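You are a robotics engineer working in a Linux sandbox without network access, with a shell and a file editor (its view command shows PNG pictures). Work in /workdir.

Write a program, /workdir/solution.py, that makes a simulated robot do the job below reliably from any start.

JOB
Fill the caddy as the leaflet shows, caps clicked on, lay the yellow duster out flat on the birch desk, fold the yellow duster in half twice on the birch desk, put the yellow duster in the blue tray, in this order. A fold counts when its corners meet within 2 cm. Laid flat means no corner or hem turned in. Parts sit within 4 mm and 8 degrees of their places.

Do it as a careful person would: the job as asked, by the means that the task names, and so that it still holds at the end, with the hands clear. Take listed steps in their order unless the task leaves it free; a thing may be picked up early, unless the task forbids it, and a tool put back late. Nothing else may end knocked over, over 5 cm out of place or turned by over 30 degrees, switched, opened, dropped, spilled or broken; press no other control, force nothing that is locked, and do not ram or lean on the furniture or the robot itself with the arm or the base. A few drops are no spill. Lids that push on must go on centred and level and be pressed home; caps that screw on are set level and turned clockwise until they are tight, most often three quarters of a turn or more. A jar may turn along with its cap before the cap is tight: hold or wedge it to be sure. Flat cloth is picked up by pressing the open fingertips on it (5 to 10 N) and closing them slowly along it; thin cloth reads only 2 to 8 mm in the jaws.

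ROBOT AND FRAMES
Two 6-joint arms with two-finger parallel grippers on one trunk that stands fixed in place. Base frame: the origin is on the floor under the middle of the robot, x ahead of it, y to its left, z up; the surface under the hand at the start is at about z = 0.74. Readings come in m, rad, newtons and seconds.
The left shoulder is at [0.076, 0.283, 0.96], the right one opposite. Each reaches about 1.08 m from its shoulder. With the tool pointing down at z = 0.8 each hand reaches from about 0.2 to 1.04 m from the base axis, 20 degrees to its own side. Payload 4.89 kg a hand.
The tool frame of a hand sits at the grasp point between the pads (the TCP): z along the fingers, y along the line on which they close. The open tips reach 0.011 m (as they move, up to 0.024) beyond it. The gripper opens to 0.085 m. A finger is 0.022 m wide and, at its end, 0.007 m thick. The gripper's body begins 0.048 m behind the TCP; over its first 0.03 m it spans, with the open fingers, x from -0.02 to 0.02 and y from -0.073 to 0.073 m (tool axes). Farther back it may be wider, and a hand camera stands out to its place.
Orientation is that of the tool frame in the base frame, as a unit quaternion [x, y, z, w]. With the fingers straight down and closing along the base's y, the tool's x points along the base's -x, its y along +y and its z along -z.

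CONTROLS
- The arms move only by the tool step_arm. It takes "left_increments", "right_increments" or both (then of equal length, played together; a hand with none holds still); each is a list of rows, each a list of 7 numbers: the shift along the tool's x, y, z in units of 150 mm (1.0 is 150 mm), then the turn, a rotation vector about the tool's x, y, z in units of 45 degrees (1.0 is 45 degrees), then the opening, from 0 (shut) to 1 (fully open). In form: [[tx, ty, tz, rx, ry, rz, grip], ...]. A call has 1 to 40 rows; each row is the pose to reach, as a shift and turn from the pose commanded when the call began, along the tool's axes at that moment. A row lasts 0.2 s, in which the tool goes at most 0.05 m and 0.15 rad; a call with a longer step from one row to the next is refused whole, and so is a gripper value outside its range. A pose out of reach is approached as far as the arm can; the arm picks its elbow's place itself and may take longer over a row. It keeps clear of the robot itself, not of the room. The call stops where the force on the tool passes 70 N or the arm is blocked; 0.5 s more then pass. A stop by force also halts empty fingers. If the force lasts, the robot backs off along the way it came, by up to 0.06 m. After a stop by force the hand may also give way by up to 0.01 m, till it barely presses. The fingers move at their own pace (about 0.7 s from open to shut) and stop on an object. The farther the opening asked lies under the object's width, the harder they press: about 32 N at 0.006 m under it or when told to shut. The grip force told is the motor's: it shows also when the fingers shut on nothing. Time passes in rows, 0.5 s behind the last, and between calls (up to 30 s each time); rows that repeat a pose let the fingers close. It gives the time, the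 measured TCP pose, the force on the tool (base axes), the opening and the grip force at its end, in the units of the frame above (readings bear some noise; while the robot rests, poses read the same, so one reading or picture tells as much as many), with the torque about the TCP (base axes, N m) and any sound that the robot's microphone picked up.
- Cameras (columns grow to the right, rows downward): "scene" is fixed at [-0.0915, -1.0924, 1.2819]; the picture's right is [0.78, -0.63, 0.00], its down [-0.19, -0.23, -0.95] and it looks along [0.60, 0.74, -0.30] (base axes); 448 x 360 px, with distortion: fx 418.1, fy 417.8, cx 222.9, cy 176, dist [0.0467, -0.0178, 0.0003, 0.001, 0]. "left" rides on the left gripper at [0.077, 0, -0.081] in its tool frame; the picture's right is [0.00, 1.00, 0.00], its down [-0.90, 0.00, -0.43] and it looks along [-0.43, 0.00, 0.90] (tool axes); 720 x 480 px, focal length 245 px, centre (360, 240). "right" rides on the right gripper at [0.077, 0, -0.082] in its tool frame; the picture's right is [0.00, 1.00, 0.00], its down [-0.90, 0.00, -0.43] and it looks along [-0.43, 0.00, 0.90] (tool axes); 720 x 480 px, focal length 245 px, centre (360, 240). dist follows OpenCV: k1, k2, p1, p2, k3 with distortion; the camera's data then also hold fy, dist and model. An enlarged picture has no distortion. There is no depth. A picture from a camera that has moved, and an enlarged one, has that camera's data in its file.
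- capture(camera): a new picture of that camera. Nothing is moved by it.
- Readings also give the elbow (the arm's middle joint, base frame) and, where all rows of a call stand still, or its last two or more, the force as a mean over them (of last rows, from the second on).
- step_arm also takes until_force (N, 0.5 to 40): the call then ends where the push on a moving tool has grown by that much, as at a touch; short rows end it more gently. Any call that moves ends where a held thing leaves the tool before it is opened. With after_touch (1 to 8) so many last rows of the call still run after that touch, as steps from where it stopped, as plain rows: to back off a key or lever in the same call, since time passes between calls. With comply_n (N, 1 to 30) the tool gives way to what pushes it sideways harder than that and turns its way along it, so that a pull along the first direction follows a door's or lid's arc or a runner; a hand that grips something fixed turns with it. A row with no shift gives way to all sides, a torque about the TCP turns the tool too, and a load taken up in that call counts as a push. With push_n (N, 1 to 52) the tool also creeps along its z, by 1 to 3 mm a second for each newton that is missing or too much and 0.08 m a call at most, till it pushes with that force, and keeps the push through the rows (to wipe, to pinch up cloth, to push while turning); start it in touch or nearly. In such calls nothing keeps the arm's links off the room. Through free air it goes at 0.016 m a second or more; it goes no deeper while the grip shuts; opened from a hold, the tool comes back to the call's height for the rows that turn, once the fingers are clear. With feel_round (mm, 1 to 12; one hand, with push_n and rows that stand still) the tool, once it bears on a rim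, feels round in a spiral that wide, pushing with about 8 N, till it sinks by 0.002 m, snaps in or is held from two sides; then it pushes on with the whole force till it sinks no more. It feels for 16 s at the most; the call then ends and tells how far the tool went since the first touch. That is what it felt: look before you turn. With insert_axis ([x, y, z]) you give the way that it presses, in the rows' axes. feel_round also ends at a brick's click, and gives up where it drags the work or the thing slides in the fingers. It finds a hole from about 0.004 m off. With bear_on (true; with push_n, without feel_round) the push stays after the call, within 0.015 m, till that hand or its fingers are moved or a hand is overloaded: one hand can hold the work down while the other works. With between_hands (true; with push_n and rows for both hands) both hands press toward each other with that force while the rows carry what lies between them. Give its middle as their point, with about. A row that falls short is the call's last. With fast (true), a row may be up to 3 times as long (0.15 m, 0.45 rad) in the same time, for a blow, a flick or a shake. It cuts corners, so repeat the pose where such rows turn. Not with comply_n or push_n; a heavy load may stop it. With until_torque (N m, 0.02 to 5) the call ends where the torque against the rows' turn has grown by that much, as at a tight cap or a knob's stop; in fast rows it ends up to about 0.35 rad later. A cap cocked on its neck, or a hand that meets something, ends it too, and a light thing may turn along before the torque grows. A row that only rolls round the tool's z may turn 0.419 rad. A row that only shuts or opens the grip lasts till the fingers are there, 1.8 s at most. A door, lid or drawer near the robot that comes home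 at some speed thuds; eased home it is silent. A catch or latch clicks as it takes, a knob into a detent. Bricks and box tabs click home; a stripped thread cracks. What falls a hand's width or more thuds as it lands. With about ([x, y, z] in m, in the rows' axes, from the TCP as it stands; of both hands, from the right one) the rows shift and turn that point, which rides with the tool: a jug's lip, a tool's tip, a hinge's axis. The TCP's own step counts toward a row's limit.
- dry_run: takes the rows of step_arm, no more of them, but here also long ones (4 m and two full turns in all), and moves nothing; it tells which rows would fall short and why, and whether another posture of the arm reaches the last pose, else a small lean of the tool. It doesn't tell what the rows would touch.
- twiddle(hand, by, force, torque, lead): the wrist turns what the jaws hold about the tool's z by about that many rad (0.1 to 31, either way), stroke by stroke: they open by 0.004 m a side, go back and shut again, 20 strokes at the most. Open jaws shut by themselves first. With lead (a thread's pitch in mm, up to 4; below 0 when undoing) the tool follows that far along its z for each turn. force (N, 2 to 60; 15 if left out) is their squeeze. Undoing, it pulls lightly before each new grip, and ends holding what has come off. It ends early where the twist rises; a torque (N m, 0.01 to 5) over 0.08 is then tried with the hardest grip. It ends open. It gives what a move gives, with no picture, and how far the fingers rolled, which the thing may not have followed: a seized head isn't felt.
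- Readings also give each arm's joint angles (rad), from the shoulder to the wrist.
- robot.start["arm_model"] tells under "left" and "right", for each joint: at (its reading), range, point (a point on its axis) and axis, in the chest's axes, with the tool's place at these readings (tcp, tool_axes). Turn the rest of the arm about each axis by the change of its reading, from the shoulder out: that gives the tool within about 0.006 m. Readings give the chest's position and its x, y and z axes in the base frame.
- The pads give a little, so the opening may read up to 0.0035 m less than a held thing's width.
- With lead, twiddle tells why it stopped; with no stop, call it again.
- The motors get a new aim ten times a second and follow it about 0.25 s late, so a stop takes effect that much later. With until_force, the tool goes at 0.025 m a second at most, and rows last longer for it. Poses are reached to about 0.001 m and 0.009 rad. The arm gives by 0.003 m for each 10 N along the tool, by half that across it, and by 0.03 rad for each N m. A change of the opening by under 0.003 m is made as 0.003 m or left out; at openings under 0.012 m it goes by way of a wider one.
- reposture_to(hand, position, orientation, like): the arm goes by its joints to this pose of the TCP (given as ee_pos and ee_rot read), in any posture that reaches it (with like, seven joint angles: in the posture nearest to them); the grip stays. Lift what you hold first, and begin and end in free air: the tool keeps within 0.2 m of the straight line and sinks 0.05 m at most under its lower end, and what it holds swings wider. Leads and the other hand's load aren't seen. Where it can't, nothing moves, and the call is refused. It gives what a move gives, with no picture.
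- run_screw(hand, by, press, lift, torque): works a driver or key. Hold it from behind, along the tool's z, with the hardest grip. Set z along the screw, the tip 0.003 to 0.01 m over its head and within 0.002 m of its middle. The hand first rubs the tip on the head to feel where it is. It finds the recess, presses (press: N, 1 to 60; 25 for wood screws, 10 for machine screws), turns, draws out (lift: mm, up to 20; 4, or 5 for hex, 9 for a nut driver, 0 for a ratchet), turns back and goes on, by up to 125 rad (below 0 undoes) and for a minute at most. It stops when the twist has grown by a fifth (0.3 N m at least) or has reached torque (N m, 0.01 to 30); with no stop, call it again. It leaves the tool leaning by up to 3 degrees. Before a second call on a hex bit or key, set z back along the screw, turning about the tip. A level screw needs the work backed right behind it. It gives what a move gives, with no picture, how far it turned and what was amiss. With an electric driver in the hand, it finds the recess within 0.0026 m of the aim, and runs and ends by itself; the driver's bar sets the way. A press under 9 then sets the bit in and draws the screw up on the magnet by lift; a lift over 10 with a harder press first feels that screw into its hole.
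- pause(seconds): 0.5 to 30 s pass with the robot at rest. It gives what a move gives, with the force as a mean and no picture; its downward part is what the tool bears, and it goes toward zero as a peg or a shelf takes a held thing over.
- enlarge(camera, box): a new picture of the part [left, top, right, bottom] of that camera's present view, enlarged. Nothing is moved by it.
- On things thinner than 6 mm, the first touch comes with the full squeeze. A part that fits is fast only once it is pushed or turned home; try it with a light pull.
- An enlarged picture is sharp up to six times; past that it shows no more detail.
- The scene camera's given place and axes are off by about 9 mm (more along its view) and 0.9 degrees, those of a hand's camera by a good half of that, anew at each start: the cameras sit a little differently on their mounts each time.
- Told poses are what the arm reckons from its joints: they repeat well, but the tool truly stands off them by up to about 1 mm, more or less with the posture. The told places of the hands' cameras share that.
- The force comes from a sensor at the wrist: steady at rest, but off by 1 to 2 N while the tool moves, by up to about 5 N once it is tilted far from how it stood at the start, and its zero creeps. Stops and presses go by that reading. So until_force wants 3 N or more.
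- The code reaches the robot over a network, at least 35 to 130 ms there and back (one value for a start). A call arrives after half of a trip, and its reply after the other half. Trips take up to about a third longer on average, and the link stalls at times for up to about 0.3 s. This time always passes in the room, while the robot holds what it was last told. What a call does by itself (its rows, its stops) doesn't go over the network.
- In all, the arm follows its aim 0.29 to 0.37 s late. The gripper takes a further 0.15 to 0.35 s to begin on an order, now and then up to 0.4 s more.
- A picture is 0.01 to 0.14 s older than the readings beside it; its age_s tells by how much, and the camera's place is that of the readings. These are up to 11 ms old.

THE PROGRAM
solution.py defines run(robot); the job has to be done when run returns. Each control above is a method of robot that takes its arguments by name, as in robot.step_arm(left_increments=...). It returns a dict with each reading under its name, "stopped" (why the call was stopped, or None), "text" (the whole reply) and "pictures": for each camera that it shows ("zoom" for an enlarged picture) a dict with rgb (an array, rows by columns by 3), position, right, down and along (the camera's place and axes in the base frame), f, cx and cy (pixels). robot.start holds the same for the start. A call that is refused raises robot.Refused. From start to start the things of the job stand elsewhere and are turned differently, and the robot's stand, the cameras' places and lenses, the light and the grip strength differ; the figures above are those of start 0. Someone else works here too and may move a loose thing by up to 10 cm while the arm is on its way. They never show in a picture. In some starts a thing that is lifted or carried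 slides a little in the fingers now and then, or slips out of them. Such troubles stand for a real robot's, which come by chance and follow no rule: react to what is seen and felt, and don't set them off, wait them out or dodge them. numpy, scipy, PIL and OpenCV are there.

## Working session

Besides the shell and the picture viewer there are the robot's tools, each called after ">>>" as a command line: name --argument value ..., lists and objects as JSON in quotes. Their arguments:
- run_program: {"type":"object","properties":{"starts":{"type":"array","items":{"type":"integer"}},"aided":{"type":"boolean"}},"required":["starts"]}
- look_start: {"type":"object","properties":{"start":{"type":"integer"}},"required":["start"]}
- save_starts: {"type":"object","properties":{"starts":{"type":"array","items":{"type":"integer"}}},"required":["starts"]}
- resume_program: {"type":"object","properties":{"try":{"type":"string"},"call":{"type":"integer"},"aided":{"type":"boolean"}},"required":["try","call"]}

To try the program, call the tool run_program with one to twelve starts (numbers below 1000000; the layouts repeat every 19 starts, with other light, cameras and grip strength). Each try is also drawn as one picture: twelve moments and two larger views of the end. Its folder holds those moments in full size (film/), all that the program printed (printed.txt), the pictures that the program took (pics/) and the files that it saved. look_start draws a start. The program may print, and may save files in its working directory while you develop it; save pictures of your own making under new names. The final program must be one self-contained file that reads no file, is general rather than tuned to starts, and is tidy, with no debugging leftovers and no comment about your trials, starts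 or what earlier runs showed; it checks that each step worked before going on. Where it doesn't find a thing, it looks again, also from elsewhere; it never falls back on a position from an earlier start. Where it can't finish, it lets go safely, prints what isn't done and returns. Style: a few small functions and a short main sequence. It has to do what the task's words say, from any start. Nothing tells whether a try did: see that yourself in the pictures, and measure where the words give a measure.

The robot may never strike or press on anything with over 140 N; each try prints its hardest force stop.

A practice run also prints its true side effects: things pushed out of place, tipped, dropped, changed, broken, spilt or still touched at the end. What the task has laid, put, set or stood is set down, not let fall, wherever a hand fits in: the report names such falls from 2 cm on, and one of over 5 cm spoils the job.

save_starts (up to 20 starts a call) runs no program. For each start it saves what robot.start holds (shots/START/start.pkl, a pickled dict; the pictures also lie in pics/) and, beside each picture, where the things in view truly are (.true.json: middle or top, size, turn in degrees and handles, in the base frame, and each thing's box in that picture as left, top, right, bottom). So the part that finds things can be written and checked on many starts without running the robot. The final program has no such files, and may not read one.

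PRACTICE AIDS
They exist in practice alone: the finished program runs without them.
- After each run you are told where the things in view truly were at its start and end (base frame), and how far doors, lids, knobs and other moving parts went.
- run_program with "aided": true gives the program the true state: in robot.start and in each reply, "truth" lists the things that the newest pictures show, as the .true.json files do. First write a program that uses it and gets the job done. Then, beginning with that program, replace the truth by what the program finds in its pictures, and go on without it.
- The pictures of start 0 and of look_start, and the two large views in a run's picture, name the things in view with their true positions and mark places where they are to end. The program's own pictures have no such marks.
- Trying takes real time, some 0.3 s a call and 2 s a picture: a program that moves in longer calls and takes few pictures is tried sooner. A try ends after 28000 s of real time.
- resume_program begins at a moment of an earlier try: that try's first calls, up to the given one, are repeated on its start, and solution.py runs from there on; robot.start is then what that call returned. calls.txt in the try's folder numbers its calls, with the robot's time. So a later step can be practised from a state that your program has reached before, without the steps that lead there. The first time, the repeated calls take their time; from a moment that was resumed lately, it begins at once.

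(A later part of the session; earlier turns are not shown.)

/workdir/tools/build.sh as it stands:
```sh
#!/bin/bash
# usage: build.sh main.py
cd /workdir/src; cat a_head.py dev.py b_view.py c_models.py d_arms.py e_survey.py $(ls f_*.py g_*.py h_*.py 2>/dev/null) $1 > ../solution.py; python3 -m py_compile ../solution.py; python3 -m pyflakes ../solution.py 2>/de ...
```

```bash
cd /workdir; cat src/h_fold.py src/d_arms.py
```

```text
# ---------------------------------------------------------------- folding and stowing

HALF = SIDE / 2
DEPTH = 0.026
BEARING = 1.45
SKEW = 0.62
# The fingertips' way over a fold: travel and height in halves of the cloth's length, and the hand's roll.
FOLD = (0.29, 0.36, 0.45), (0.58, 0.71, 0.9), (0.98, 0.97, 1.5), (1.28, 0.755, 1.85), (1.6, 0.52, 2.2), (1.905, 0.26, 2.55)


class Rumpled(Exception):
    """The duster has lost its shape and has to be laid out again."""


def see_sheet(arms, lane, length, width, slack=0.028):
    """The corners of the folded duster, if it has this size."""
    outline = see_cloth(arms, lane)
    gaps(f'{length} {width}')  # dev
    if not is_sheet(outline, length, width, slack):
        raise Rumpled
    return corners_of(outline)


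def sides_of(corners):
    """For each hand the near and the far end of the sheet's side."""
    return {"left": corners[[3, 2]], "right": corners[[0, 1]]}


def turn_right(arms, corners, end, aside=None):
    """Turn the folded duster by a quarter turn."""
    shove(arms, corners.mean(0), heading(axis_of(corners)), end, -np.pi / 2, aside)


def tips_at(place, yaw, gap, lean, finger=0.0):
    """The pose at which the fingertips' middle is at the place, or with `finger` the tip of the lower finger."""
    hand_pose = backed(pose(place, yaw, gap, lean), fingertip(gap))
    across = attitude(hand_pose).apply([0, 1, 0])
    return but(hand_pose, finger * np.sign(across[Z]) * across * gap / 2)


def pointing(hand, tip, bearing, lean, gap=0.0, roll=0.0):
    """A hand leaning toward the bearing (mirrored for the left one), its lower fingertip at `tip`, rolled about its fingers."""
    side = -SIDES[hand]
    return tips_at(tip, side * (bearing - np.pi / 2 - roll), gap, lean * np.cross(towards(side * bearing), UP), 1.0)


def at_edge(arms, lane, length, width, work):
    """Shove the duster till its near end juts over the desk's edge, for the work that takes it by that end."""
    lengths, overhang = length, 0.021 if length == SIDE else 0.025
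    for attempt in range(7):
        corners = see_sheet(arms, lane, length, width, 0.05)
        sides, goal = corners[[1, 2]] - corners[[0, 3]], np.array([lane.edge - overhang, lane.middle[Y] - 0.01, DESK])
        if attempt == 0:
            lengths = np.clip(norm(sides) - 0.002, length - 0.006, length + 0.004)[:, None]
        corners[[0, 3]] = near = corners[[1, 2]] - lengths * unit(sides)
        slant = heading(near[1] - near[0]) - np.pi / 2 if width == SIDE else heading(axis_of(corners))
        log('EDGE', r3(near[:, X] - goal[X]), r3(near[:, Y].mean() - goal[Y]), round(heading(axis_of(corners)), 3), round(slant, 3))  # dev
        if abs(near[:, X] - goal[X]).max() > 0.004 + 0.002 * attempt or abs(near[:, Y].mean() - goal[Y]) > 0.025:
            aside = (0, 0.11, 0) if width == SIDE else None
            shove(arms, near.mean(0) + 0.06 * towards(slant), slant, goal + (0.06, 0, 0), -0.25 * slant * (width < length), aside)
        elif work(arms, lane, corners):
            return
    raise Rumpled


def take_overhang(arms, tips, slide=0.0):
    """Come from the side and take the corners that jut over the desk's edge by their faces. True if all hands hold.

    As they close, the fingers draw back by `slide`, which strokes a curled corner open.
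    """
    def at(out=0.0, aside=0.0, height=0.0, gap=0.07):
        deeper = slide * np.clip((gap - 0.004) / 0.018, 0, 1)
        return {hand: pointing(hand, tip + (-out, SIDES[hand] * (aside - 0.87 * deeper), max(height - deeper / 2, -0.033)), BEARING, 1.05, gap)
                for hand, tip in tips.items()}

    above, under = [at(0.007, 0.06, 0.12), at(0.007, 0.06, 0.04)], [at(0.007, 0.06, -0.033), at(0.007, 0, -0.033), at(0.002, 0, -0.006), at()]
    if together(arms, above) and together(arms, under, step=0.005, until_force=7):
        state(arms, 'under')  # dev
        together(arms, [at(gap=gap) for gap in (0.05, 0.035, 0.025, 0.02, 0.016, 0.012, 0.008, 0.004, 0, 0)])
        state(arms, 'gripped')  # dev
        if all(0.0007 < arms.now[hand + "_opening"] < 0.014 for hand in tips):
            return True
    opened = {hand: but(arms.aim[hand], gap=0.05) for hand in tips}
    together(arms, [opened, {hand: but(p, (-0.012, SIDES[hand] * 0.06, 0)) for hand, p in opened.items()}], step=0.015)
    return False


def overhanging(lane, hand, near, far):
    """Where a fingertip goes to take the end of this side."""
    along = unit(far - near)
    inside = far - SIDES[hand] * DEPTH * np.cross(UP, along)
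    return inside + along * (lane.edge - 0.014 - inside[X]) / along[X] - 0.001 * UP


def fold_way(hand, tip, near, far, last_lean, gap=0.0):
    """The poses that carry a fingertip from the near end of a side to over the far end, the hand rolling with the cloth."""
    along = unit(far - near)
    half = (far + near - 2 * tip) @ along / 2
    return [pointing(hand, tip + half * (travel * along + height * UP), BEARING + 0.095 * travel, np.interp(travel, (0.5, 1.5), (1.05, last_lean)), gap, roll)
            for travel, height, roll in FOLD]


def fold_over(arms, lane, corners):
    """Take the overhanging end by its corners and lay it on the far end."""
    tips, ways, opened = {}, {}, {}
    for hand, (near, far) in sides_of(corners).items():
        tips[hand] = overhanging(lane, hand, near, far)
        for lean in np.arange(1.05, 0.3, -0.1):
            ways[hand] = fold_way(hand, tips[hand], near, far, lean)
            last = fold_way(hand, tips[hand], near, far, lean, 0.02)[-1]
            opened[hand] = [last, last, but(backed(last, 0.025), (0.005, SIDES[hand] * 0.02, 0))]
            if min(clearance(p, [lane, *lane.things]) for p in ways[hand][2:] + opened[hand]) > 0.008:
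                break
        log('LEAN', hand, round(lean, 2))  # dev
    if not take_overhang(arms, tips, 0.012 if norm(corners[3] - corners[0]) > 1.5 * HALF else 0.0):
        return False
    arms.move(**ways, step=0.025)
    state(arms, 'laid')  # dev
    arms.move(**opened, step=0.01)
    return True


def see_tray(arms):
    """The tray's middle and turn, and the view that shows it."""
    for x, y in ((0.62, 0.0), (0.52, -0.1), (0.68, 0.05)):
        let_go(arms)
        together(arms, [{"left": pose((x, y, 1.14)), "right": pose((0.3, -0.65, 1.05), gap=PINCH)}])
        view = arms.look([0, 0, 450, 300])
        if (outline := outline_of(view, "blue", DESK + 0.02)) is not None:
            middle, size, angle = cv2.minAreaRect(outline[:, :2].astype(np.float32))
            SEEN[0] += 1; snap(view, f'look{SEEN[0]}'); log('TRAY', r3(middle), r3(size), round(angle, 1))  # dev
            if abs(np.subtract(size, 0.255)).max() < 0.025:
                return np.r_[middle, DESK], np.radians(angle), view
    raise Trouble("the tray wasn't found")


def trailing(tip, bearing, lean, skew):
    """The right hand's pose at which the held packet's diagonal leaves the fingertips with this bearing and lean."""
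    turn = attitude(pointing("right", tip, bearing, lean)) * Rotation.from_rotvec((0, skew, 0))
    return backed(pose_of(tip, turn, 0.0), fingertip(0.0))


def way_into(tray, diagonal):
    """The poses that draw the hanging packet down along a diagonal of the tray."""
    along = towards(diagonal)
    end = tray - 0.08 * along + 0.016 * np.cross(UP, along)
    way = (0.27, 0.29, -0.1, SKEW), (0.25, 0.235, -0.1, SKEW), (0.17, 0.15, 0.1, SKEW), (0.06, 0.07, 0.4, SKEW), (0.0, 0.022, 0.5, SKEW - 0.12)
    return [trailing(end + back * along + height * UP, diagonal, lean, skew) for back, height, lean, skew in way]


def stow(arms, lane, corners):
    """Take the folded duster by its four corners, which lie at the near right, and draw it down into the tray."""
    tray, turn, _ = see_tray(arms)
    diagonals = sorted(wrap(turn + np.pi / 4 + np.pi / 2 * np.arange(4) - 1.4) + 1.4, key=lambda diagonal: abs(diagonal - 1.4))
    diagonal = max(diagonals, key=lambda diagonal: all(reaches("right", p) for p in way_into(tray, diagonal)))
    make_way(arms, "right")
    tip = overhanging(lane, "right", *sides_of(corners)["right"]) + (0, 0.004, 0)
    if not take_overhang(arms, {"right": tip}):
        return False
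    way = way_into(tray, diagonal)
    arms.move(right=[trailing(tip + shift, BEARING - skew, lean, skew) for shift, lean, skew in
                     (((0, 0, 0.03), 1.05, 0), ((0.03, 0.03, 0.12), 0.7, 0.3), ((0.09, 0.09, 0.26), 0.0, SKEW))] + way[:1] + way[:-1], step=0.025)
    arms.move(right=way[-1:], step=0.01, until_force=8)
    opened = but(arms.aim["right"], gap=0.024)
    arms.move(right=[opened, opened, but(backed(opened, 0.05), -0.015 * towards(diagonal))], step=0.012)
    return True


def check_tray(arms):
    """The duster has to lie folded and wholly inside the tray."""
    tray, turn, view = see_tray(arms)
    outline = outline_of(view, "yellow", DESK + 0.01)
    gaps('tray')  # dev
    if outline is None or not is_sheet(outline, HALF, HALF, 0.025):
        raise Rumpled
    log('INSIDE', abs((outline - tray) @ np.transpose([towards(turn), towards(turn + np.pi / 2)])).max())  # dev
    if abs((outline - tray) @ np.transpose([towards(turn), towards(turn + np.pi / 2)])).max() > 0.125:
        raise Rumpled


def shortfall(view, corners, k):
    """How far the top layer ends from this corner, by the lines of shadow along its edges."""
    first, second = unit(corners[[k - 1, k + 1]] - corners[k])
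    steps = np.arange(-0.008, 0.045, 0.0005)
    points = corners[k] + 0.002 * UP + steps[:, None, None] * first + steps[:, None] * second
    light = np.log(view.colours_at(points.reshape(-1, 3))[:, 0] + 1).reshape(len(steps), -1)
    inside = ndimage.binary_erosion(view.shows("yellow", points) == 1, iterations=6)
    lines = [(inside & (ndimage.gaussian_filter(light, sigma, order) > 0.002)).any(axis)
             for sigma, order, axis in (((3, 4), (2, 0), 1), ((4, 3), (0, 2), 0))]
    return np.hypot(*(steps[line].max(initial=0) for line in lines))


def check_fold(arms, lane, length, slack):
    """The corners of the folded duster, which lie on its right, have to meet."""
    corners = see_sheet(arms, lane, length, HALF)
    for k in (0, 1) if length == SIDE else (0,):
        view = arms.look_at(corners[k] + 0.02 * unit(corners.mean(0) - corners[k]), 0.1)
        zoom(view, corners, f'{length}_{k}'); log('SHORTFALL', round(shortfall(view, corners, k), 4))  # dev
        if shortfall(view, corners, k) > slack:
            raise Rumpled


def put_duster_away(arms, lane):
    for slack in count(0.012, 0.003):
        try:
            lay_flat(arms, lane)
            at_edge(arms, lane, SIDE, SIDE, fold_over)
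            turn_right(arms, see_sheet(arms, lane, HALF, SIDE), lane.middle, (-0.055, 0.085, 0))
            check_fold(arms, lane, SIDE, slack)
            at_edge(arms, lane, SIDE, HALF, fold_over)
            turn_right(arms, see_sheet(arms, lane, HALF, HALF), lane.middle - (0.07, 0, 0))
            check_fold(arms, lane, HALF, slack)
            at_edge(arms, lane, HALF, HALF, stow)
            return check_tray(arms)
        except Rumpled:
            print("The duster doesn't lie as it should; it is laid out again.")
            log('RUMPLED')  # dev
# ---------------------------------------------------------------- the arms

JAW = 0.085
SIDES = {"left": 1, "right": -1}
FINGERS_DOWN = Rotation.from_quat([0, 1, 0, 0])


def pose(place, yaw=0.0, gap=JAW, lean=(0.0, 0.0)):
    """A hand's place, lean (a level rotation vector), yaw and opening. At yaw 0 the camera is on the robot's side."""
    return np.r_[place[:3], lean[:2], yaw, gap].astype(float)


def but(old, shift=(0, 0, 0), z=None, gap=None):
    new = old + np.r_[shift, np.zeros(4)]
    new[Z], new[GAP] = new[Z] if z is None else z, new[GAP] if gap is None else gap
    return new


def attitude(hand_pose):
    return Rotation.from_rotvec(np.r_[hand_pose[3:5], 0]) * Rotation.from_rotvec(UP * hand_pose[YAW]) * FINGERS_DOWN


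def pose_of(place, turn, gap):
    down = turn.apply(UP)
    lean = unit(np.cross(-UP, down)) * np.arccos(np.clip(-down[2], -1, 1))
    return pose(place, (Rotation.from_rotvec(-lean) * turn * FINGERS_DOWN.inv()).as_rotvec()[2], gap, lean)


def reaches(hand, hand_pose):
    """Whether the wrist stays within the arm's length and off the shoulder, and the last joint within its range."""
    wrist = hand_pose[:3] - 0.242 * attitude(hand_pose).apply(UP) - (0.06, 0.42 * SIDES[hand], 0.96)
    out = np.sqrt(max(norm(wrist[:2]) ** 2 - 0.127 ** 2, 0))
    swing = heading(wrist) + SIDES[hand] * np.arctan2(0.127, out)
    within = out > 0.23 and np.hypot(out, wrist[2] + 0.1) < 0.9 and np.hypot(out - 0.1, wrist[2] + 0.1) < 0.795
    return within and abs(hand_pose[YAW] - swing) < 2.95


def fingertip(gap):
    """How far the fingertips reach beyond the TCP."""
    return 0.024 - 0.013 * (gap / JAW) ** 2


def hand_shape(gap):
    """Balls (x, y, z and radius, in the tool's frame) that cover the fingers, the gripper's body and its camera."""
    tip, inner = fingertip(gap), gap / 2
    finger = [(x, inner + 0.004, z, 0.004) for x in (-0.007, 0, 0.007) for z in np.arange(tip - 0.004, -0.016, -0.006)]
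    finger += [(x, inner + 0.01, tip - 0.042, 0.01) for x in (-0.005, 0.005)] + [(0, inner + 0.016, tip - 0.06, 0.017)]
    finger += [(0, y, -0.068, 0.02) for y in (0.012, 0.032, 0.053)]
    body = [(0, 0, z, 0.045) for z in (-0.122, -0.16, -0.2, -0.25)] + [(0.05, 0, -0.11, 0.025), (0.083, 0, -0.097, 0.03)]
    return np.vstack([finger, np.multiply(finger, (1, -1, 1, 1)), body])


def clearance(hand_pose, things):
    """The least distance from the hand to the things."""
    balls = hand_shape(hand_pose[GAP])
    centres = hand_pose[:3] + attitude(hand_pose).apply(balls[:, :3])
    return min([(thing.distance(centres) - balls[:, 3]).min() for thing in things], default=1.0)


class Arms:
    """Moves the hands along poses given in the base frame."""

    def __init__(self, robot):
        self.robot, self.now, self.snapped = robot, robot.start, False
        if 'left_ee_pos' not in self.now: self.now = robot.pause(seconds=0.5)  # dev
        self.aim = {hand: self.read(hand) for hand in SIDES}

    def read(self, hand):
        return pose_of(self.now[hand + "_ee_pos"], Rotation.from_quat(self.now[hand + "_ee_rot"]), self.now[hand + "_opening"])

    def force(self, hand):
        return np.array(self.now[hand + "_contact_force"])

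    def paths(self, ways, step):
        """The ways of the hands, cut into steps that a row allows."""
        ways = {hand: np.vstack([self.aim[hand], way]) for hand, way in ways.items()}
        legs = np.array([np.diff(way, axis=0) for way in ways.values()])
        counts = np.maximum(norm(legs[..., :3]) / step, (norm(legs[..., 3:5]) + abs(legs[..., YAW])) / 0.145).max(0).astype(int) + 1
        marks = np.concatenate([k + np.arange(1, count + 1) / count for k, count in enumerate(counts)])
        return {hand: np.c_[np.transpose([np.interp(marks, np.arange(len(way)), column) for column in way.T[:GAP]]),
                            way[np.ceil(marks - 1e-9).astype(int), GAP]] for hand, way in ways.items()}

    def rows(self, paths):
        rows = {}
        for hand, path in paths.items():
            start, back = self.aim[hand][:3], attitude(self.aim[hand]).inv()
            rows[hand + "_increments"] = [np.r_[back.apply(p[:3] - start) / 0.15, (back * attitude(p)).as_rotvec() / (np.pi / 4),
                                                np.clip(p[GAP] / JAW, 0, 1)].tolist() for p in path]
        return rows

    def move(self, step=0.045, **options):
        """Follow the poses listed for `left` and `right`. False where the move was stopped or fell short."""
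        paths = self.paths({hand: options.pop(hand) for hand in SIDES if hand in options}, step)
        while True:
            left_over = min(map(len, paths.values()))
            turned = np.max([norm(p[:, 3:5] - self.aim[h][3:5]) + abs(p[:, YAW] - self.aim[h][YAW]) for h, p in paths.items()], axis=0)
            count = min(40, left_over, np.r_[turned > 2.9, True].argmax())
            self.now = self.robot.step_arm(**self.rows({hand: path[:count] for hand, path in paths.items()}), **options)
            arrived, self.snapped = not self.now["stopped"], self.snapped or "heard: snap" in self.now["text"]
            for hand, path in paths.items():
                wanted, reached = path[count - 1], but(self.read(hand), gap=path[count - 1][GAP])
                reached[YAW] = wanted[YAW] + wrap(reached[YAW] - wanted[YAW])
                off = max(norm((reached - wanted)[:3]), 0.13 * norm((reached - wanted)[3:]))
                note(self, hand, count, wanted, reached)  # dev
                pressing = norm(self.force(hand)) > 6 and not self.now["stopped"] and "push_n" not in options
                self.aim[hand] = wanted if pressing else reached if off > 0.0015 else (wanted + reached) / 2
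                arrived = arrived and ("push_n" in options or off < 0.015)
            if not arrived or count == left_over:
                return arrived
            paths = self.paths({hand: path[count:] for hand, path in paths.items()}, step)

    def look(self, box=None):
        reply = self.robot.enlarge(camera="left", box=[int(v) for v in box]) if box else self.robot.capture(camera="left")
        TRUTH[:] = reply.get('truth', TRUTH)  # dev
        return View(reply["pictures"]["zoom" if box else "left"], self.read("left")[:3], attitude(self.read("left")))

    def look_at(self, point, size):
        """An enlarged picture that shows `size` metres round the point."""
        x, y, z = attitude(self.aim["left"]).inv().apply(point - self.aim["left"][:3]) - CAMERA
        depth = max(0.9 * z - 0.43 * x, 0.05)
        half = np.clip(245 * size / 2 / depth, 40, 240) * np.array([1.5, 1])
        middle = np.clip((360, 240) + 245 * np.array([y, -0.9 * x - 0.43 * z]) / depth, half, (720, 480) - half)
        return self.look([*(middle - half), *(middle + half)])
```

```bash
cd /workdir; cat src/e_survey.py src/f_caddy.py
```

```text
# ---------------------------------------------------------------- filling the caddy

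WIDE = [150, 0, 570, 280]
LOOKOUTS = (0.59, 0.41), (0.6, 0.55), (0.57, 0.28), (0.7, 0.4), (0.5, 0.47), (0.62, 0.12)


def park(arms, y=-0.4):
    arms.move(right=[but(arms.aim["right"], z=max(arms.aim["right"][Z], 0.85)), pose((0.5, y, 1.05))])


def circle(arms, middle, turn=0.0):
    """Three views from high up, of the desk round `middle`."""
    views = []
    for yaw in (1.4 + turn, turn, turn - 1.4):
        place = np.r_[middle[:2], 1.11] - 0.05 * towards(yaw)
        arms.move(left=[but(arms.aim["left"], z=max(arms.aim["left"][Z], 0.95)), pose(place, yaw)])
        views.append(arms.look(WIDE))
    return views


def meet_caddy(arms):
    """Learn the desk's colour, find the caddy and, on it, how the camera sits on the hand."""
    for middle in ((0.62, 0.35), (0.62, 0.15), (0.6, 0.55), (0.66, 0.35)):
        arms.move(left=[pose((*middle, 1.12))])
        view = arms.look([120, 0, 600, 320])
        desk = view.colours_at(np.c_[RANDOM.uniform((0.47, 0.0), (0.85, 0.55), (3000, 2)), np.full(3000, DESK)])
        View.birch = np.median(desk[(desk[:, 0] > 1.05 * desk[:, 2]) & (desk[:, 2] > 0.5 * desk[:, 1])], axis=0)
        caddy = find_caddy(view, (0.02, 0.02, 0.02, 0, 0, 0.2))
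        if caddy:
            views = []
            for z, yaw in ((1.04, 1.3), (0.92, 1.6), (0.92, 0.0), (0.92, -1.6), (1.04, -1.3)):
                arms.move(left=[pose((*caddy.middle[:2], z), yaw)] * 2)
                views.append(arms.look_at(caddy.middle, 0.21))
            if caddy := calibrate(views):
                return caddy
    raise Trouble("the caddy wasn't found")


def explain(views, things):
    for view in views:
        for thing in things:
            if isinstance(thing, Caddy):
                view.explain(thing.hull(0.006), ("dark", "brown"))
            else:
                view.explain(thing.hull(0.002), {*thing.solid.paints, "dark"} - {None})


def survey(arms, bench, attempt=0):
    """Find all parts that are not yet in the caddy; each attempt looks from elsewhere."""
    views = bench.views = circle(arms, LOOKOUTS[attempt % len(LOOKOUTS)], 0.4 * (attempt % 2))
    bench.loose.clear()
    explain(views, bench.things())
    for solid in (BLOWER, MISTER, TUBE, BRUSH, BLUE_CAP, GREEN_CAP):
        if solid not in bench.placed and (part := find_part(solid, views, bench.things())):
            bench.loose[solid] = part
            explain(views, [part])
            compare('survey', part)  # dev


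BOARD = DESK + 0.006
FLOOR = DESK + 0.005
CARRY = 0.88
GRIPS = {MISTER: 0.058, TUBE: 0.055, BRUSH: 0.058, BLOWER: 0.055, BLUE_CAP: 0.017, GREEN_CAP: 0.014}
SEATS = {BLUE_CAP: (MISTER, 0.082, 0.094), GREEN_CAP: (TUBE, 0.072, 0.081)}
ORDER = MISTER, TUBE, BLUE_CAP, GREEN_CAP, BRUSH, BLOWER
SPINS = np.linspace(-np.pi, np.pi, 36, endpoint=False)


@dataclass
class Bench:
    """Where the caddy and its parts were last seen."""
    caddy: Caddy
    loose: dict
    placed: dict
    views: list

    def things(self, *but_for):
        return [self.caddy] + [part for solid, part in {**self.loose, **self.placed}.items() if solid not in but_for]


@dataclass
class Fingers:
    """The fingers, as something that hides what lies behind it."""
    hand_pose: np.ndarray

    def holds(self, points):
        x, y, z = np.moveaxis((points - self.hand_pose[:3]) @ attitude(self.hand_pose).as_matrix(), -1, 0)
        return (abs(x) < 0.014) & (abs(y) > self.hand_pose[GAP] / 2 - 0.002) & (z < 0.026)


def tipping(start, end):
    """The least rotation that takes one direction to the other."""
    normal = np.cross(start, end) + (1e-9, 0, 0)
    return Rotation.from_rotvec(unit(normal) * np.arctan2(norm(normal), start @ end))


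def holding(held, foot, axis, spin, gap):
    """The hand's pose at which a part, given in the tool's frame, has this foot and axis."""
    turn = tipping(UP, axis) * Rotation.from_rotvec(UP * spin) * tipping(FINGERS_DOWN.apply(held.axis), UP) * FINGERS_DOWN
    return pose_of(foot - turn.apply(held.foot), turn, gap)


def carried(hand_pose, held):
    return Part(held.solid, hand_pose[:3] + attitude(hand_pose).apply(held.foot), attitude(hand_pose).apply(held.axis))


def in_hand(hand_pose, part):
    back = attitude(hand_pose).inv()
    return Part(part.solid, back.apply(part.foot - hand_pose[:3]), back.apply(part.axis))


def backed(hand_pose, by):
    return but(hand_pose, -by * attitude(hand_pose).apply(UP))


def lifted(hand_pose, z):
    return but(hand_pose, z=max(hand_pose[Z], z))


def room(hand_pose, things, ground):
    """How clear the hand is, up to 12 mm, of the things and the ground, here and on its way in."""
    if norm(hand_pose[3:5]) > 1.0 or not all(reaches("left", p) for p in (hand_pose, backed(hand_pose, 0.06), but(hand_pose, z=0.96))):
        return -1.0
    balls = hand_shape(hand_pose[GAP])
    above = (hand_pose[Z] + attitude(hand_pose).apply(balls[:, :3])[:, Z] - balls[:, 3]).min() - ground
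    return min(0.012, 3 * (above - 0.001), *(clearance(backed(hand_pose, by), things) for by in (0, 0.03, 0.06)))


def plan_grasp(part, things):
    """The best pose to take a part at, such that the hand can then hold it upright or, failing that, level; and its worth."""
    solid, ground, options = part.solid, max(part.hull()[:, Z].min(), DESK), []
    gap = 2 * solid.radii.max() + 0.016
    level = GRIPS[solid] if part.tilt < 2.2 else solid.length - GRIPS[solid]
    leans = (0.0, 0.3, 0.55) if part.tilt < 0.5 else (0.4, 0.65, 0.9, 1.6) if part.tilt < 2.2 else (2.25, 2.45)
    for lean in {*leans, *np.negative(leans)}:
        for depth in (0.012, 0.018) if part.tilt > 0.5 else (0.012,):
            axis = np.array([np.sin(lean), 0, -np.cos(lean)])
            held = Part(solid, depth * UP - level * axis, axis)
            for spin in SPINS:
                grasp = holding(held, part.foot, part.axis, spin, gap)
                uneven = abs(attitude(grasp).apply([0, 1, 0])[Z])
                if uneven < 0.3 and (clear := room(grasp, things, ground)) > 0:
                    cost = 0.01 * abs(lean) + 0.004 * norm(grasp[3:5]) + 0.01 * uneven + 0.3 * depth + 0.0005 * abs(grasp[YAW])
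                    options.append((grasp, clear - cost - 0.005 * (abs(lean) > 1)))
    return max(options, key=lambda option: option[1], default=(None, -1.0))


def plan_spin(held, foot, things, liked):
    """The spin about the upright at which the hand has most room to set the held part's foot there, and that room."""
    gap = 2 * held.solid.radii.max() + 0.012
    worths = [room(holding(held, foot, UP, spin, gap), things, DESK) - 0.002 * abs(wrap(spin - liked)) for spin in SPINS]
    return SPINS[np.argmax(worths)], max(worths)


def settled(part, views, others):
    """A part that is nearly upright stands on the desk or on the board."""
    if part.tilt > 0.13:
        return part
    foot = np.r_[part.middle[:2], BOARD if part.foot[Z] > DESK + 0.003 else DESK]
    return refine(Part(part.solid, foot, UP), views, others, (0.01, 0.01, 0, 0, 0, 0), (3, 2, 1))[0]


def walk_round(arms, middle, z, size):
    """Three views of what lies at `middle`, from all round."""
    views = []
    for yaw in np.array([2.0, 0, -2.0]) * (1 if arms.aim["left"][YAW] > 0 else -1):
        arms.move(left=[lifted(arms.aim["left"], z), pose(np.r_[middle[:2], z] - 0.02 * towards(yaw), yaw)])
        views.append(arms.look_at(middle, size))
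    return views


def look_closely(arms, bench, solid):
    """Look at a loose part from near by. Where it isn't there, search the desk again."""
    for attempt in range(8):
        if expected := bench.loose.get(solid):
            views = walk_round(arms, expected.middle, 0.92, 0.2)
            explain(views, bench.things(solid))
            if part := find_part(solid, views, bench.things(solid), expected):
                compare('close', part); keep(views, solid, bench)  # dev
                bench.loose[solid] = settled(part, views, bench.things(solid))
                compare('settled', bench.loose[solid])  # dev
                return bench.loose[solid]
        survey(arms, bench, attempt)
    raise Trouble(f"the {solid.name} wasn't found")


def take(arms, bench, part):
    """Grasp a part and lift it. Gives it in the tool's frame, or None."""
    solid, (grasp, worth) = part.solid, plan_grasp(part, bench.things(part.solid))
    log('grasp', solid.name, round(worth, 4), grasp is not None and r3(grasp))  # dev
    if grasp is None:
        raise Trouble(f"there is no room to take the {solid.name}")
    over = backed(grasp, solid.length - GRIPS[solid] + 0.045)
    arms.move(left=[lifted(arms.aim["left"], 0.92), lifted(over, 0.92), over, over])
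    seen, rating = rated(part, [arms.look_at(part.middle, 0.15)], bench.things(solid), reaches=(2, 1))
    log('still', round(rating, 2), r3((seen.middle - part.middle) * 1e3, 1))  # dev
    if rating < 0.7:
        return None
    if not arms.move(left=[grasp], step=0.005, until_force=5):
        arms.move(left=[backed(arms.aim["left"], 0.004)])
    here = arms.aim["left"]
    if norm(here[:3] - grasp[:3]) < 0.009:
        arms.move(left=[but(here, gap=2 * solid.radius(GRIPS[solid]) + 0.004), but(here, gap=0.0), but(here, gap=0.0)])
        held = in_hand(arms.read("left"), part)
        if grips(arms, solid):
            arms.move(left=[but(here, 0.03 * UP, gap=0.0)], step=0.012)
            del bench.loose[solid]
            return Part(solid, held.foot * (1, 0, 1), unit(held.axis * (1, 0, 1)))
    arms.move(left=[but(here, gap=grasp[GAP]), but(here, gap=grasp[GAP]), over])
    return None


def grips(arms, solid):
    return arms.now["left_opening"] > 0.8 * solid.radius(GRIPS[solid])


def carry(arms, held, goal):
    """Carry the held part to high over the goal. False if it was lost on the way."""
    start = arms.aim["left"]
    height = max(p[Z] + CARRY - carried(p, held).hull()[:, Z].min() for p in (start, goal))
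    arms.move(left=[lifted(start, height), lifted(goal, height), lifted(goal, height)], step=0.035)
    return grips(arms, held.solid)


def lower(arms, goal, early):
    """Sink to the goal, the last part slowly and only till a touch. Gives the height that is left."""
    arms.move(left=[but(goal, early * UP)] * 2, step=0.02)
    arms.move(left=[but(goal, -0.004 * UP)], step=0.003, until_force=4)
    return arms.read("left")[Z] - goal[Z]


def release(arms, solid):
    eased = but(arms.aim["left"], z=arms.read("left")[Z] + 0.0005)
    opened = but(eased, gap=2 * solid.radii.max() + 0.012)
    away = backed(opened, solid.length - GRIPS[solid] + 0.03)
    arms.move(left=[eased, eased, opened, opened, away, lifted(away, 0.92)], step=0.03)


def free_spot(bench, held, liked):
    """A bare place on the desk where the held part can be stood, and the hand's pose for it."""
    spots = np.stack(np.meshgrid(np.arange(0.5, 0.76, 0.02), np.arange(0.1, 0.63, 0.02), [DESK]), -1).reshape(-1, 3)
    ring = spots[:, None] + np.array([0.035 * towards(angle) for angle in SPINS[::4]] + [np.zeros(3)])
    bare = np.max([view.shows("birch", ring) for view in bench.views], axis=0).min(1) == 1
    distances = np.min([thing.distance(spots + 0.02 * UP) for thing in bench.things()], axis=0)
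    worths = np.minimum(distances, 0.1) - 0.1 * norm(spots - bench.caddy.middle) - ~bare
    for foot in spots[np.argsort(-worths)[:10]]:
        spin, worth = plan_spin(held, foot, bench.things(), liked)
        if worth > 0:
            break
    return holding(held, foot, UP, spin, 0.0)


def lying_spot(bench, held):
    """The hand's pose that lays the held part on its side, turned the way in which it is best taken again."""
    flank = np.cross(held.axis, (0, -np.sign(held.axis[X]), 0))
    lying = Part(held.solid, held.middle - flank * held.solid.radii.max(), flank)
    goals = [free_spot(bench, lying, liked) for liked in SPINS[3::6]]
    return max(goals, key=lambda goal: plan_grasp(carried(goal, held), bench.things())[1])


def stand_up(arms, bench, held):
    """Stand the held part on the desk. One that the hand can't hold upright is laid on its side, to be taken anew."""
    goal = free_spot(bench, held, 0.0) if held.axis[Z] < -0.3 else lying_spot(bench, held)
    log('spot', r3(goal))  # dev
    if carry(arms, held, goal):
        lower(arms, but(goal, -0.004 * UP), 0.03)
        bench.loose[held.solid] = carried(arms.aim["left"], held)
        release(arms, held.solid)


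def home(bench, solid):
    """Where the part's foot belongs, and how deep that is under the rim that it has to pass."""
    if solid in SEATS:
        owner, seat, rim = SEATS[solid]
        return bench.placed[owner].at(seat), rim - seat
    return np.r_[bench.caddy.at(HOLES[solid][0])[:2], FLOOR], CADDY_TOP - FLOOR


def track_caddy(bench, views, hiding=()):
    """Fit the caddy anew; what stands in it goes with it."""
    old, others = bench.caddy, [*bench.placed.values(), *bench.loose.values(), *hiding]
    new, met = refine(old, views, others, (0.01, 0.01, 0, 0, 0, 0.1), (5, 4, 3, 2, 1.2, 0.8))
    compare(f'tracked {met:.2f}', new)  # dev
    if met < 0.5:
        new = find_caddy(views[-1], (0.02, 0.02, 0, 0, 0, 0.2), hiding) or old
    turn = Rotation.from_rotvec(UP * (new.yaw - old.yaw))
    if norm(new.hull() - old.hull()).max() > 0.002:
        bench.placed = {s: Part(s, new.middle + turn.apply(p.foot - old.middle), turn.apply(p.axis)) for s, p in bench.placed.items()}
    bench.caddy = new


def fit_in(arms, bench, held):
    """Put the held part into its hole or, if it is a cap, press it on till it snaps. False if it is still in the hand."""
    solid = held.solid
    spin, _ = plan_spin(held, home(bench, solid)[0], bench.things(), bench.caddy.yaw + np.pi)
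    if not carry(arms, held, holding(held, home(bench, solid)[0], UP, spin, 0.0)):
        return True
    here = arms.read("left")
    track_caddy(bench, [view := arms.look_at(bench.caddy.middle, 0.3)], [Fingers(here), carried(here, held)])
    compare('reckoned', carried(here, held)); picture(view, 'hover', [bench.caddy, carried(here, held)], [Fingers(here)])  # dev
    foot, depth = home(bench, solid)
    goal = holding(held, foot, UP, spin, 0.0)
    arms.move(left=[lifted(goal, here[Z])])
    arms.snapped = False
    short = lower(arms, goal, depth + 0.02)
    log('SHORT', solid.name, round(1000 * short, 1))  # dev
    if short > depth - 0.002 and not arms.snapped:
        arms.move(left=[arms.aim["left"]] * 3, push_n=10, feel_round=4, insert_axis=attitude(goal).inv().apply(-UP).tolist())
        log('SHORT', solid.name, round(1000 * (arms.read('left')[Z] - goal[Z]), 1))  # dev
        if arms.read("left")[Z] - goal[Z] > short - 0.003 and not arms.snapped:
            return False
    for deeper in (0.009, 0.015):
        if solid in CAPS and not arms.snapped:
            arms.move(left=[but(arms.aim["left"], z=goal[Z] - deeper)], step=0.002, until_force=30)
            log('SHORT', solid.name, round(1000 * (arms.read('left')[Z] - goal[Z]), 1), arms.force('left'))  # dev
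    bench.placed[solid] = Part(solid, foot, UP)
    release(arms, solid)
    return True


def check_caddy(arms, bench):
    """Look at the caddy from all round. What doesn't sit in its place counts as loose again."""
    views = walk_round(arms, bench.caddy.middle + 0.04 * UP, 0.95, 0.22)
    track_caddy(bench, views)
    capped = [SEATS[cap][0] for cap in CAPS if cap in bench.placed]
    for solid in [solid for solid in ORDER if solid in bench.placed and solid not in capped]:
        part, rating = rated(bench.placed.pop(solid), views, bench.things(), slack=(0.004,) * 3 + (0.05,) * 3)
        foot = home(bench, solid)[0]
        compare(f'placed {rating:.2f} {r3((part.foot - foot) * 1e3, 1)}', part)  # dev
        if rating > 0.6 and norm(part.foot - foot) < 0.005 and part.tilt < 0.15:
            bench.placed[solid] = Part(solid, part.foot + part.axis * (foot[Z] - part.foot[Z]), part.axis)
        else:
            bench.loose[solid] = part
    picture(views[1], 'check', bench.things())  # dev


def fill_caddy(arms, bench):
    for attempt in range(16):
        in_the_way = [solid for solid, part in bench.loose.items() if bench.caddy.distance(part.hull()).min() < 0.01]
        waiting = [solid for solid in ORDER if solid not in bench.placed]
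        if not waiting:
            return
        part = look_closely(arms, bench, (in_the_way + waiting)[0])
        if held := take(arms, bench, part):
            if part.tilt > 0.5 or part.solid is not waiting[0] or not fit_in(arms, bench, held):
                stand_up(arms, bench, held)
            if part.tilt < 0.5 or in_the_way:
                check_caddy(arms, bench)
    raise Trouble("the caddy couldn't be filled")
```

```bash
cd /workdir; cp -r src old/src_043; bash tools/build.sh x9.py; tail -20 solution.py
```

```text
            return check_tray(arms)
        except Rumpled:
            print("The duster doesn't lie as it should; it is laid out again.")
            log('RUMPLED')  # dev
PATIENCE = 450


def run(robot):
    arms = Arms(Counted(robot)); park(arms)
    try:
        things = []
        caddy = meet_caddy(arms); log('MOUNT', View.mount.tolist(), View.birch.tolist(), caddy.middle.tolist(), caddy.yaw)
        for solid in ORDER:
            if t := true(NAMES[solid.name]): things.append(Part(solid, np.array(t['centre']) - UP * solid.length / 2, UP))
        things += [caddy] + [Part(s, np.r_[caddy.at(HOLES[s][0])[:2], FLOOR], UP) for s in HOLES]
        put_duster_away(arms, Lane(things))
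    except Trouble as trouble:
        log('TROUBLE', trouble)
    except Exception:
        import traceback; log(traceback.format_exc())
```

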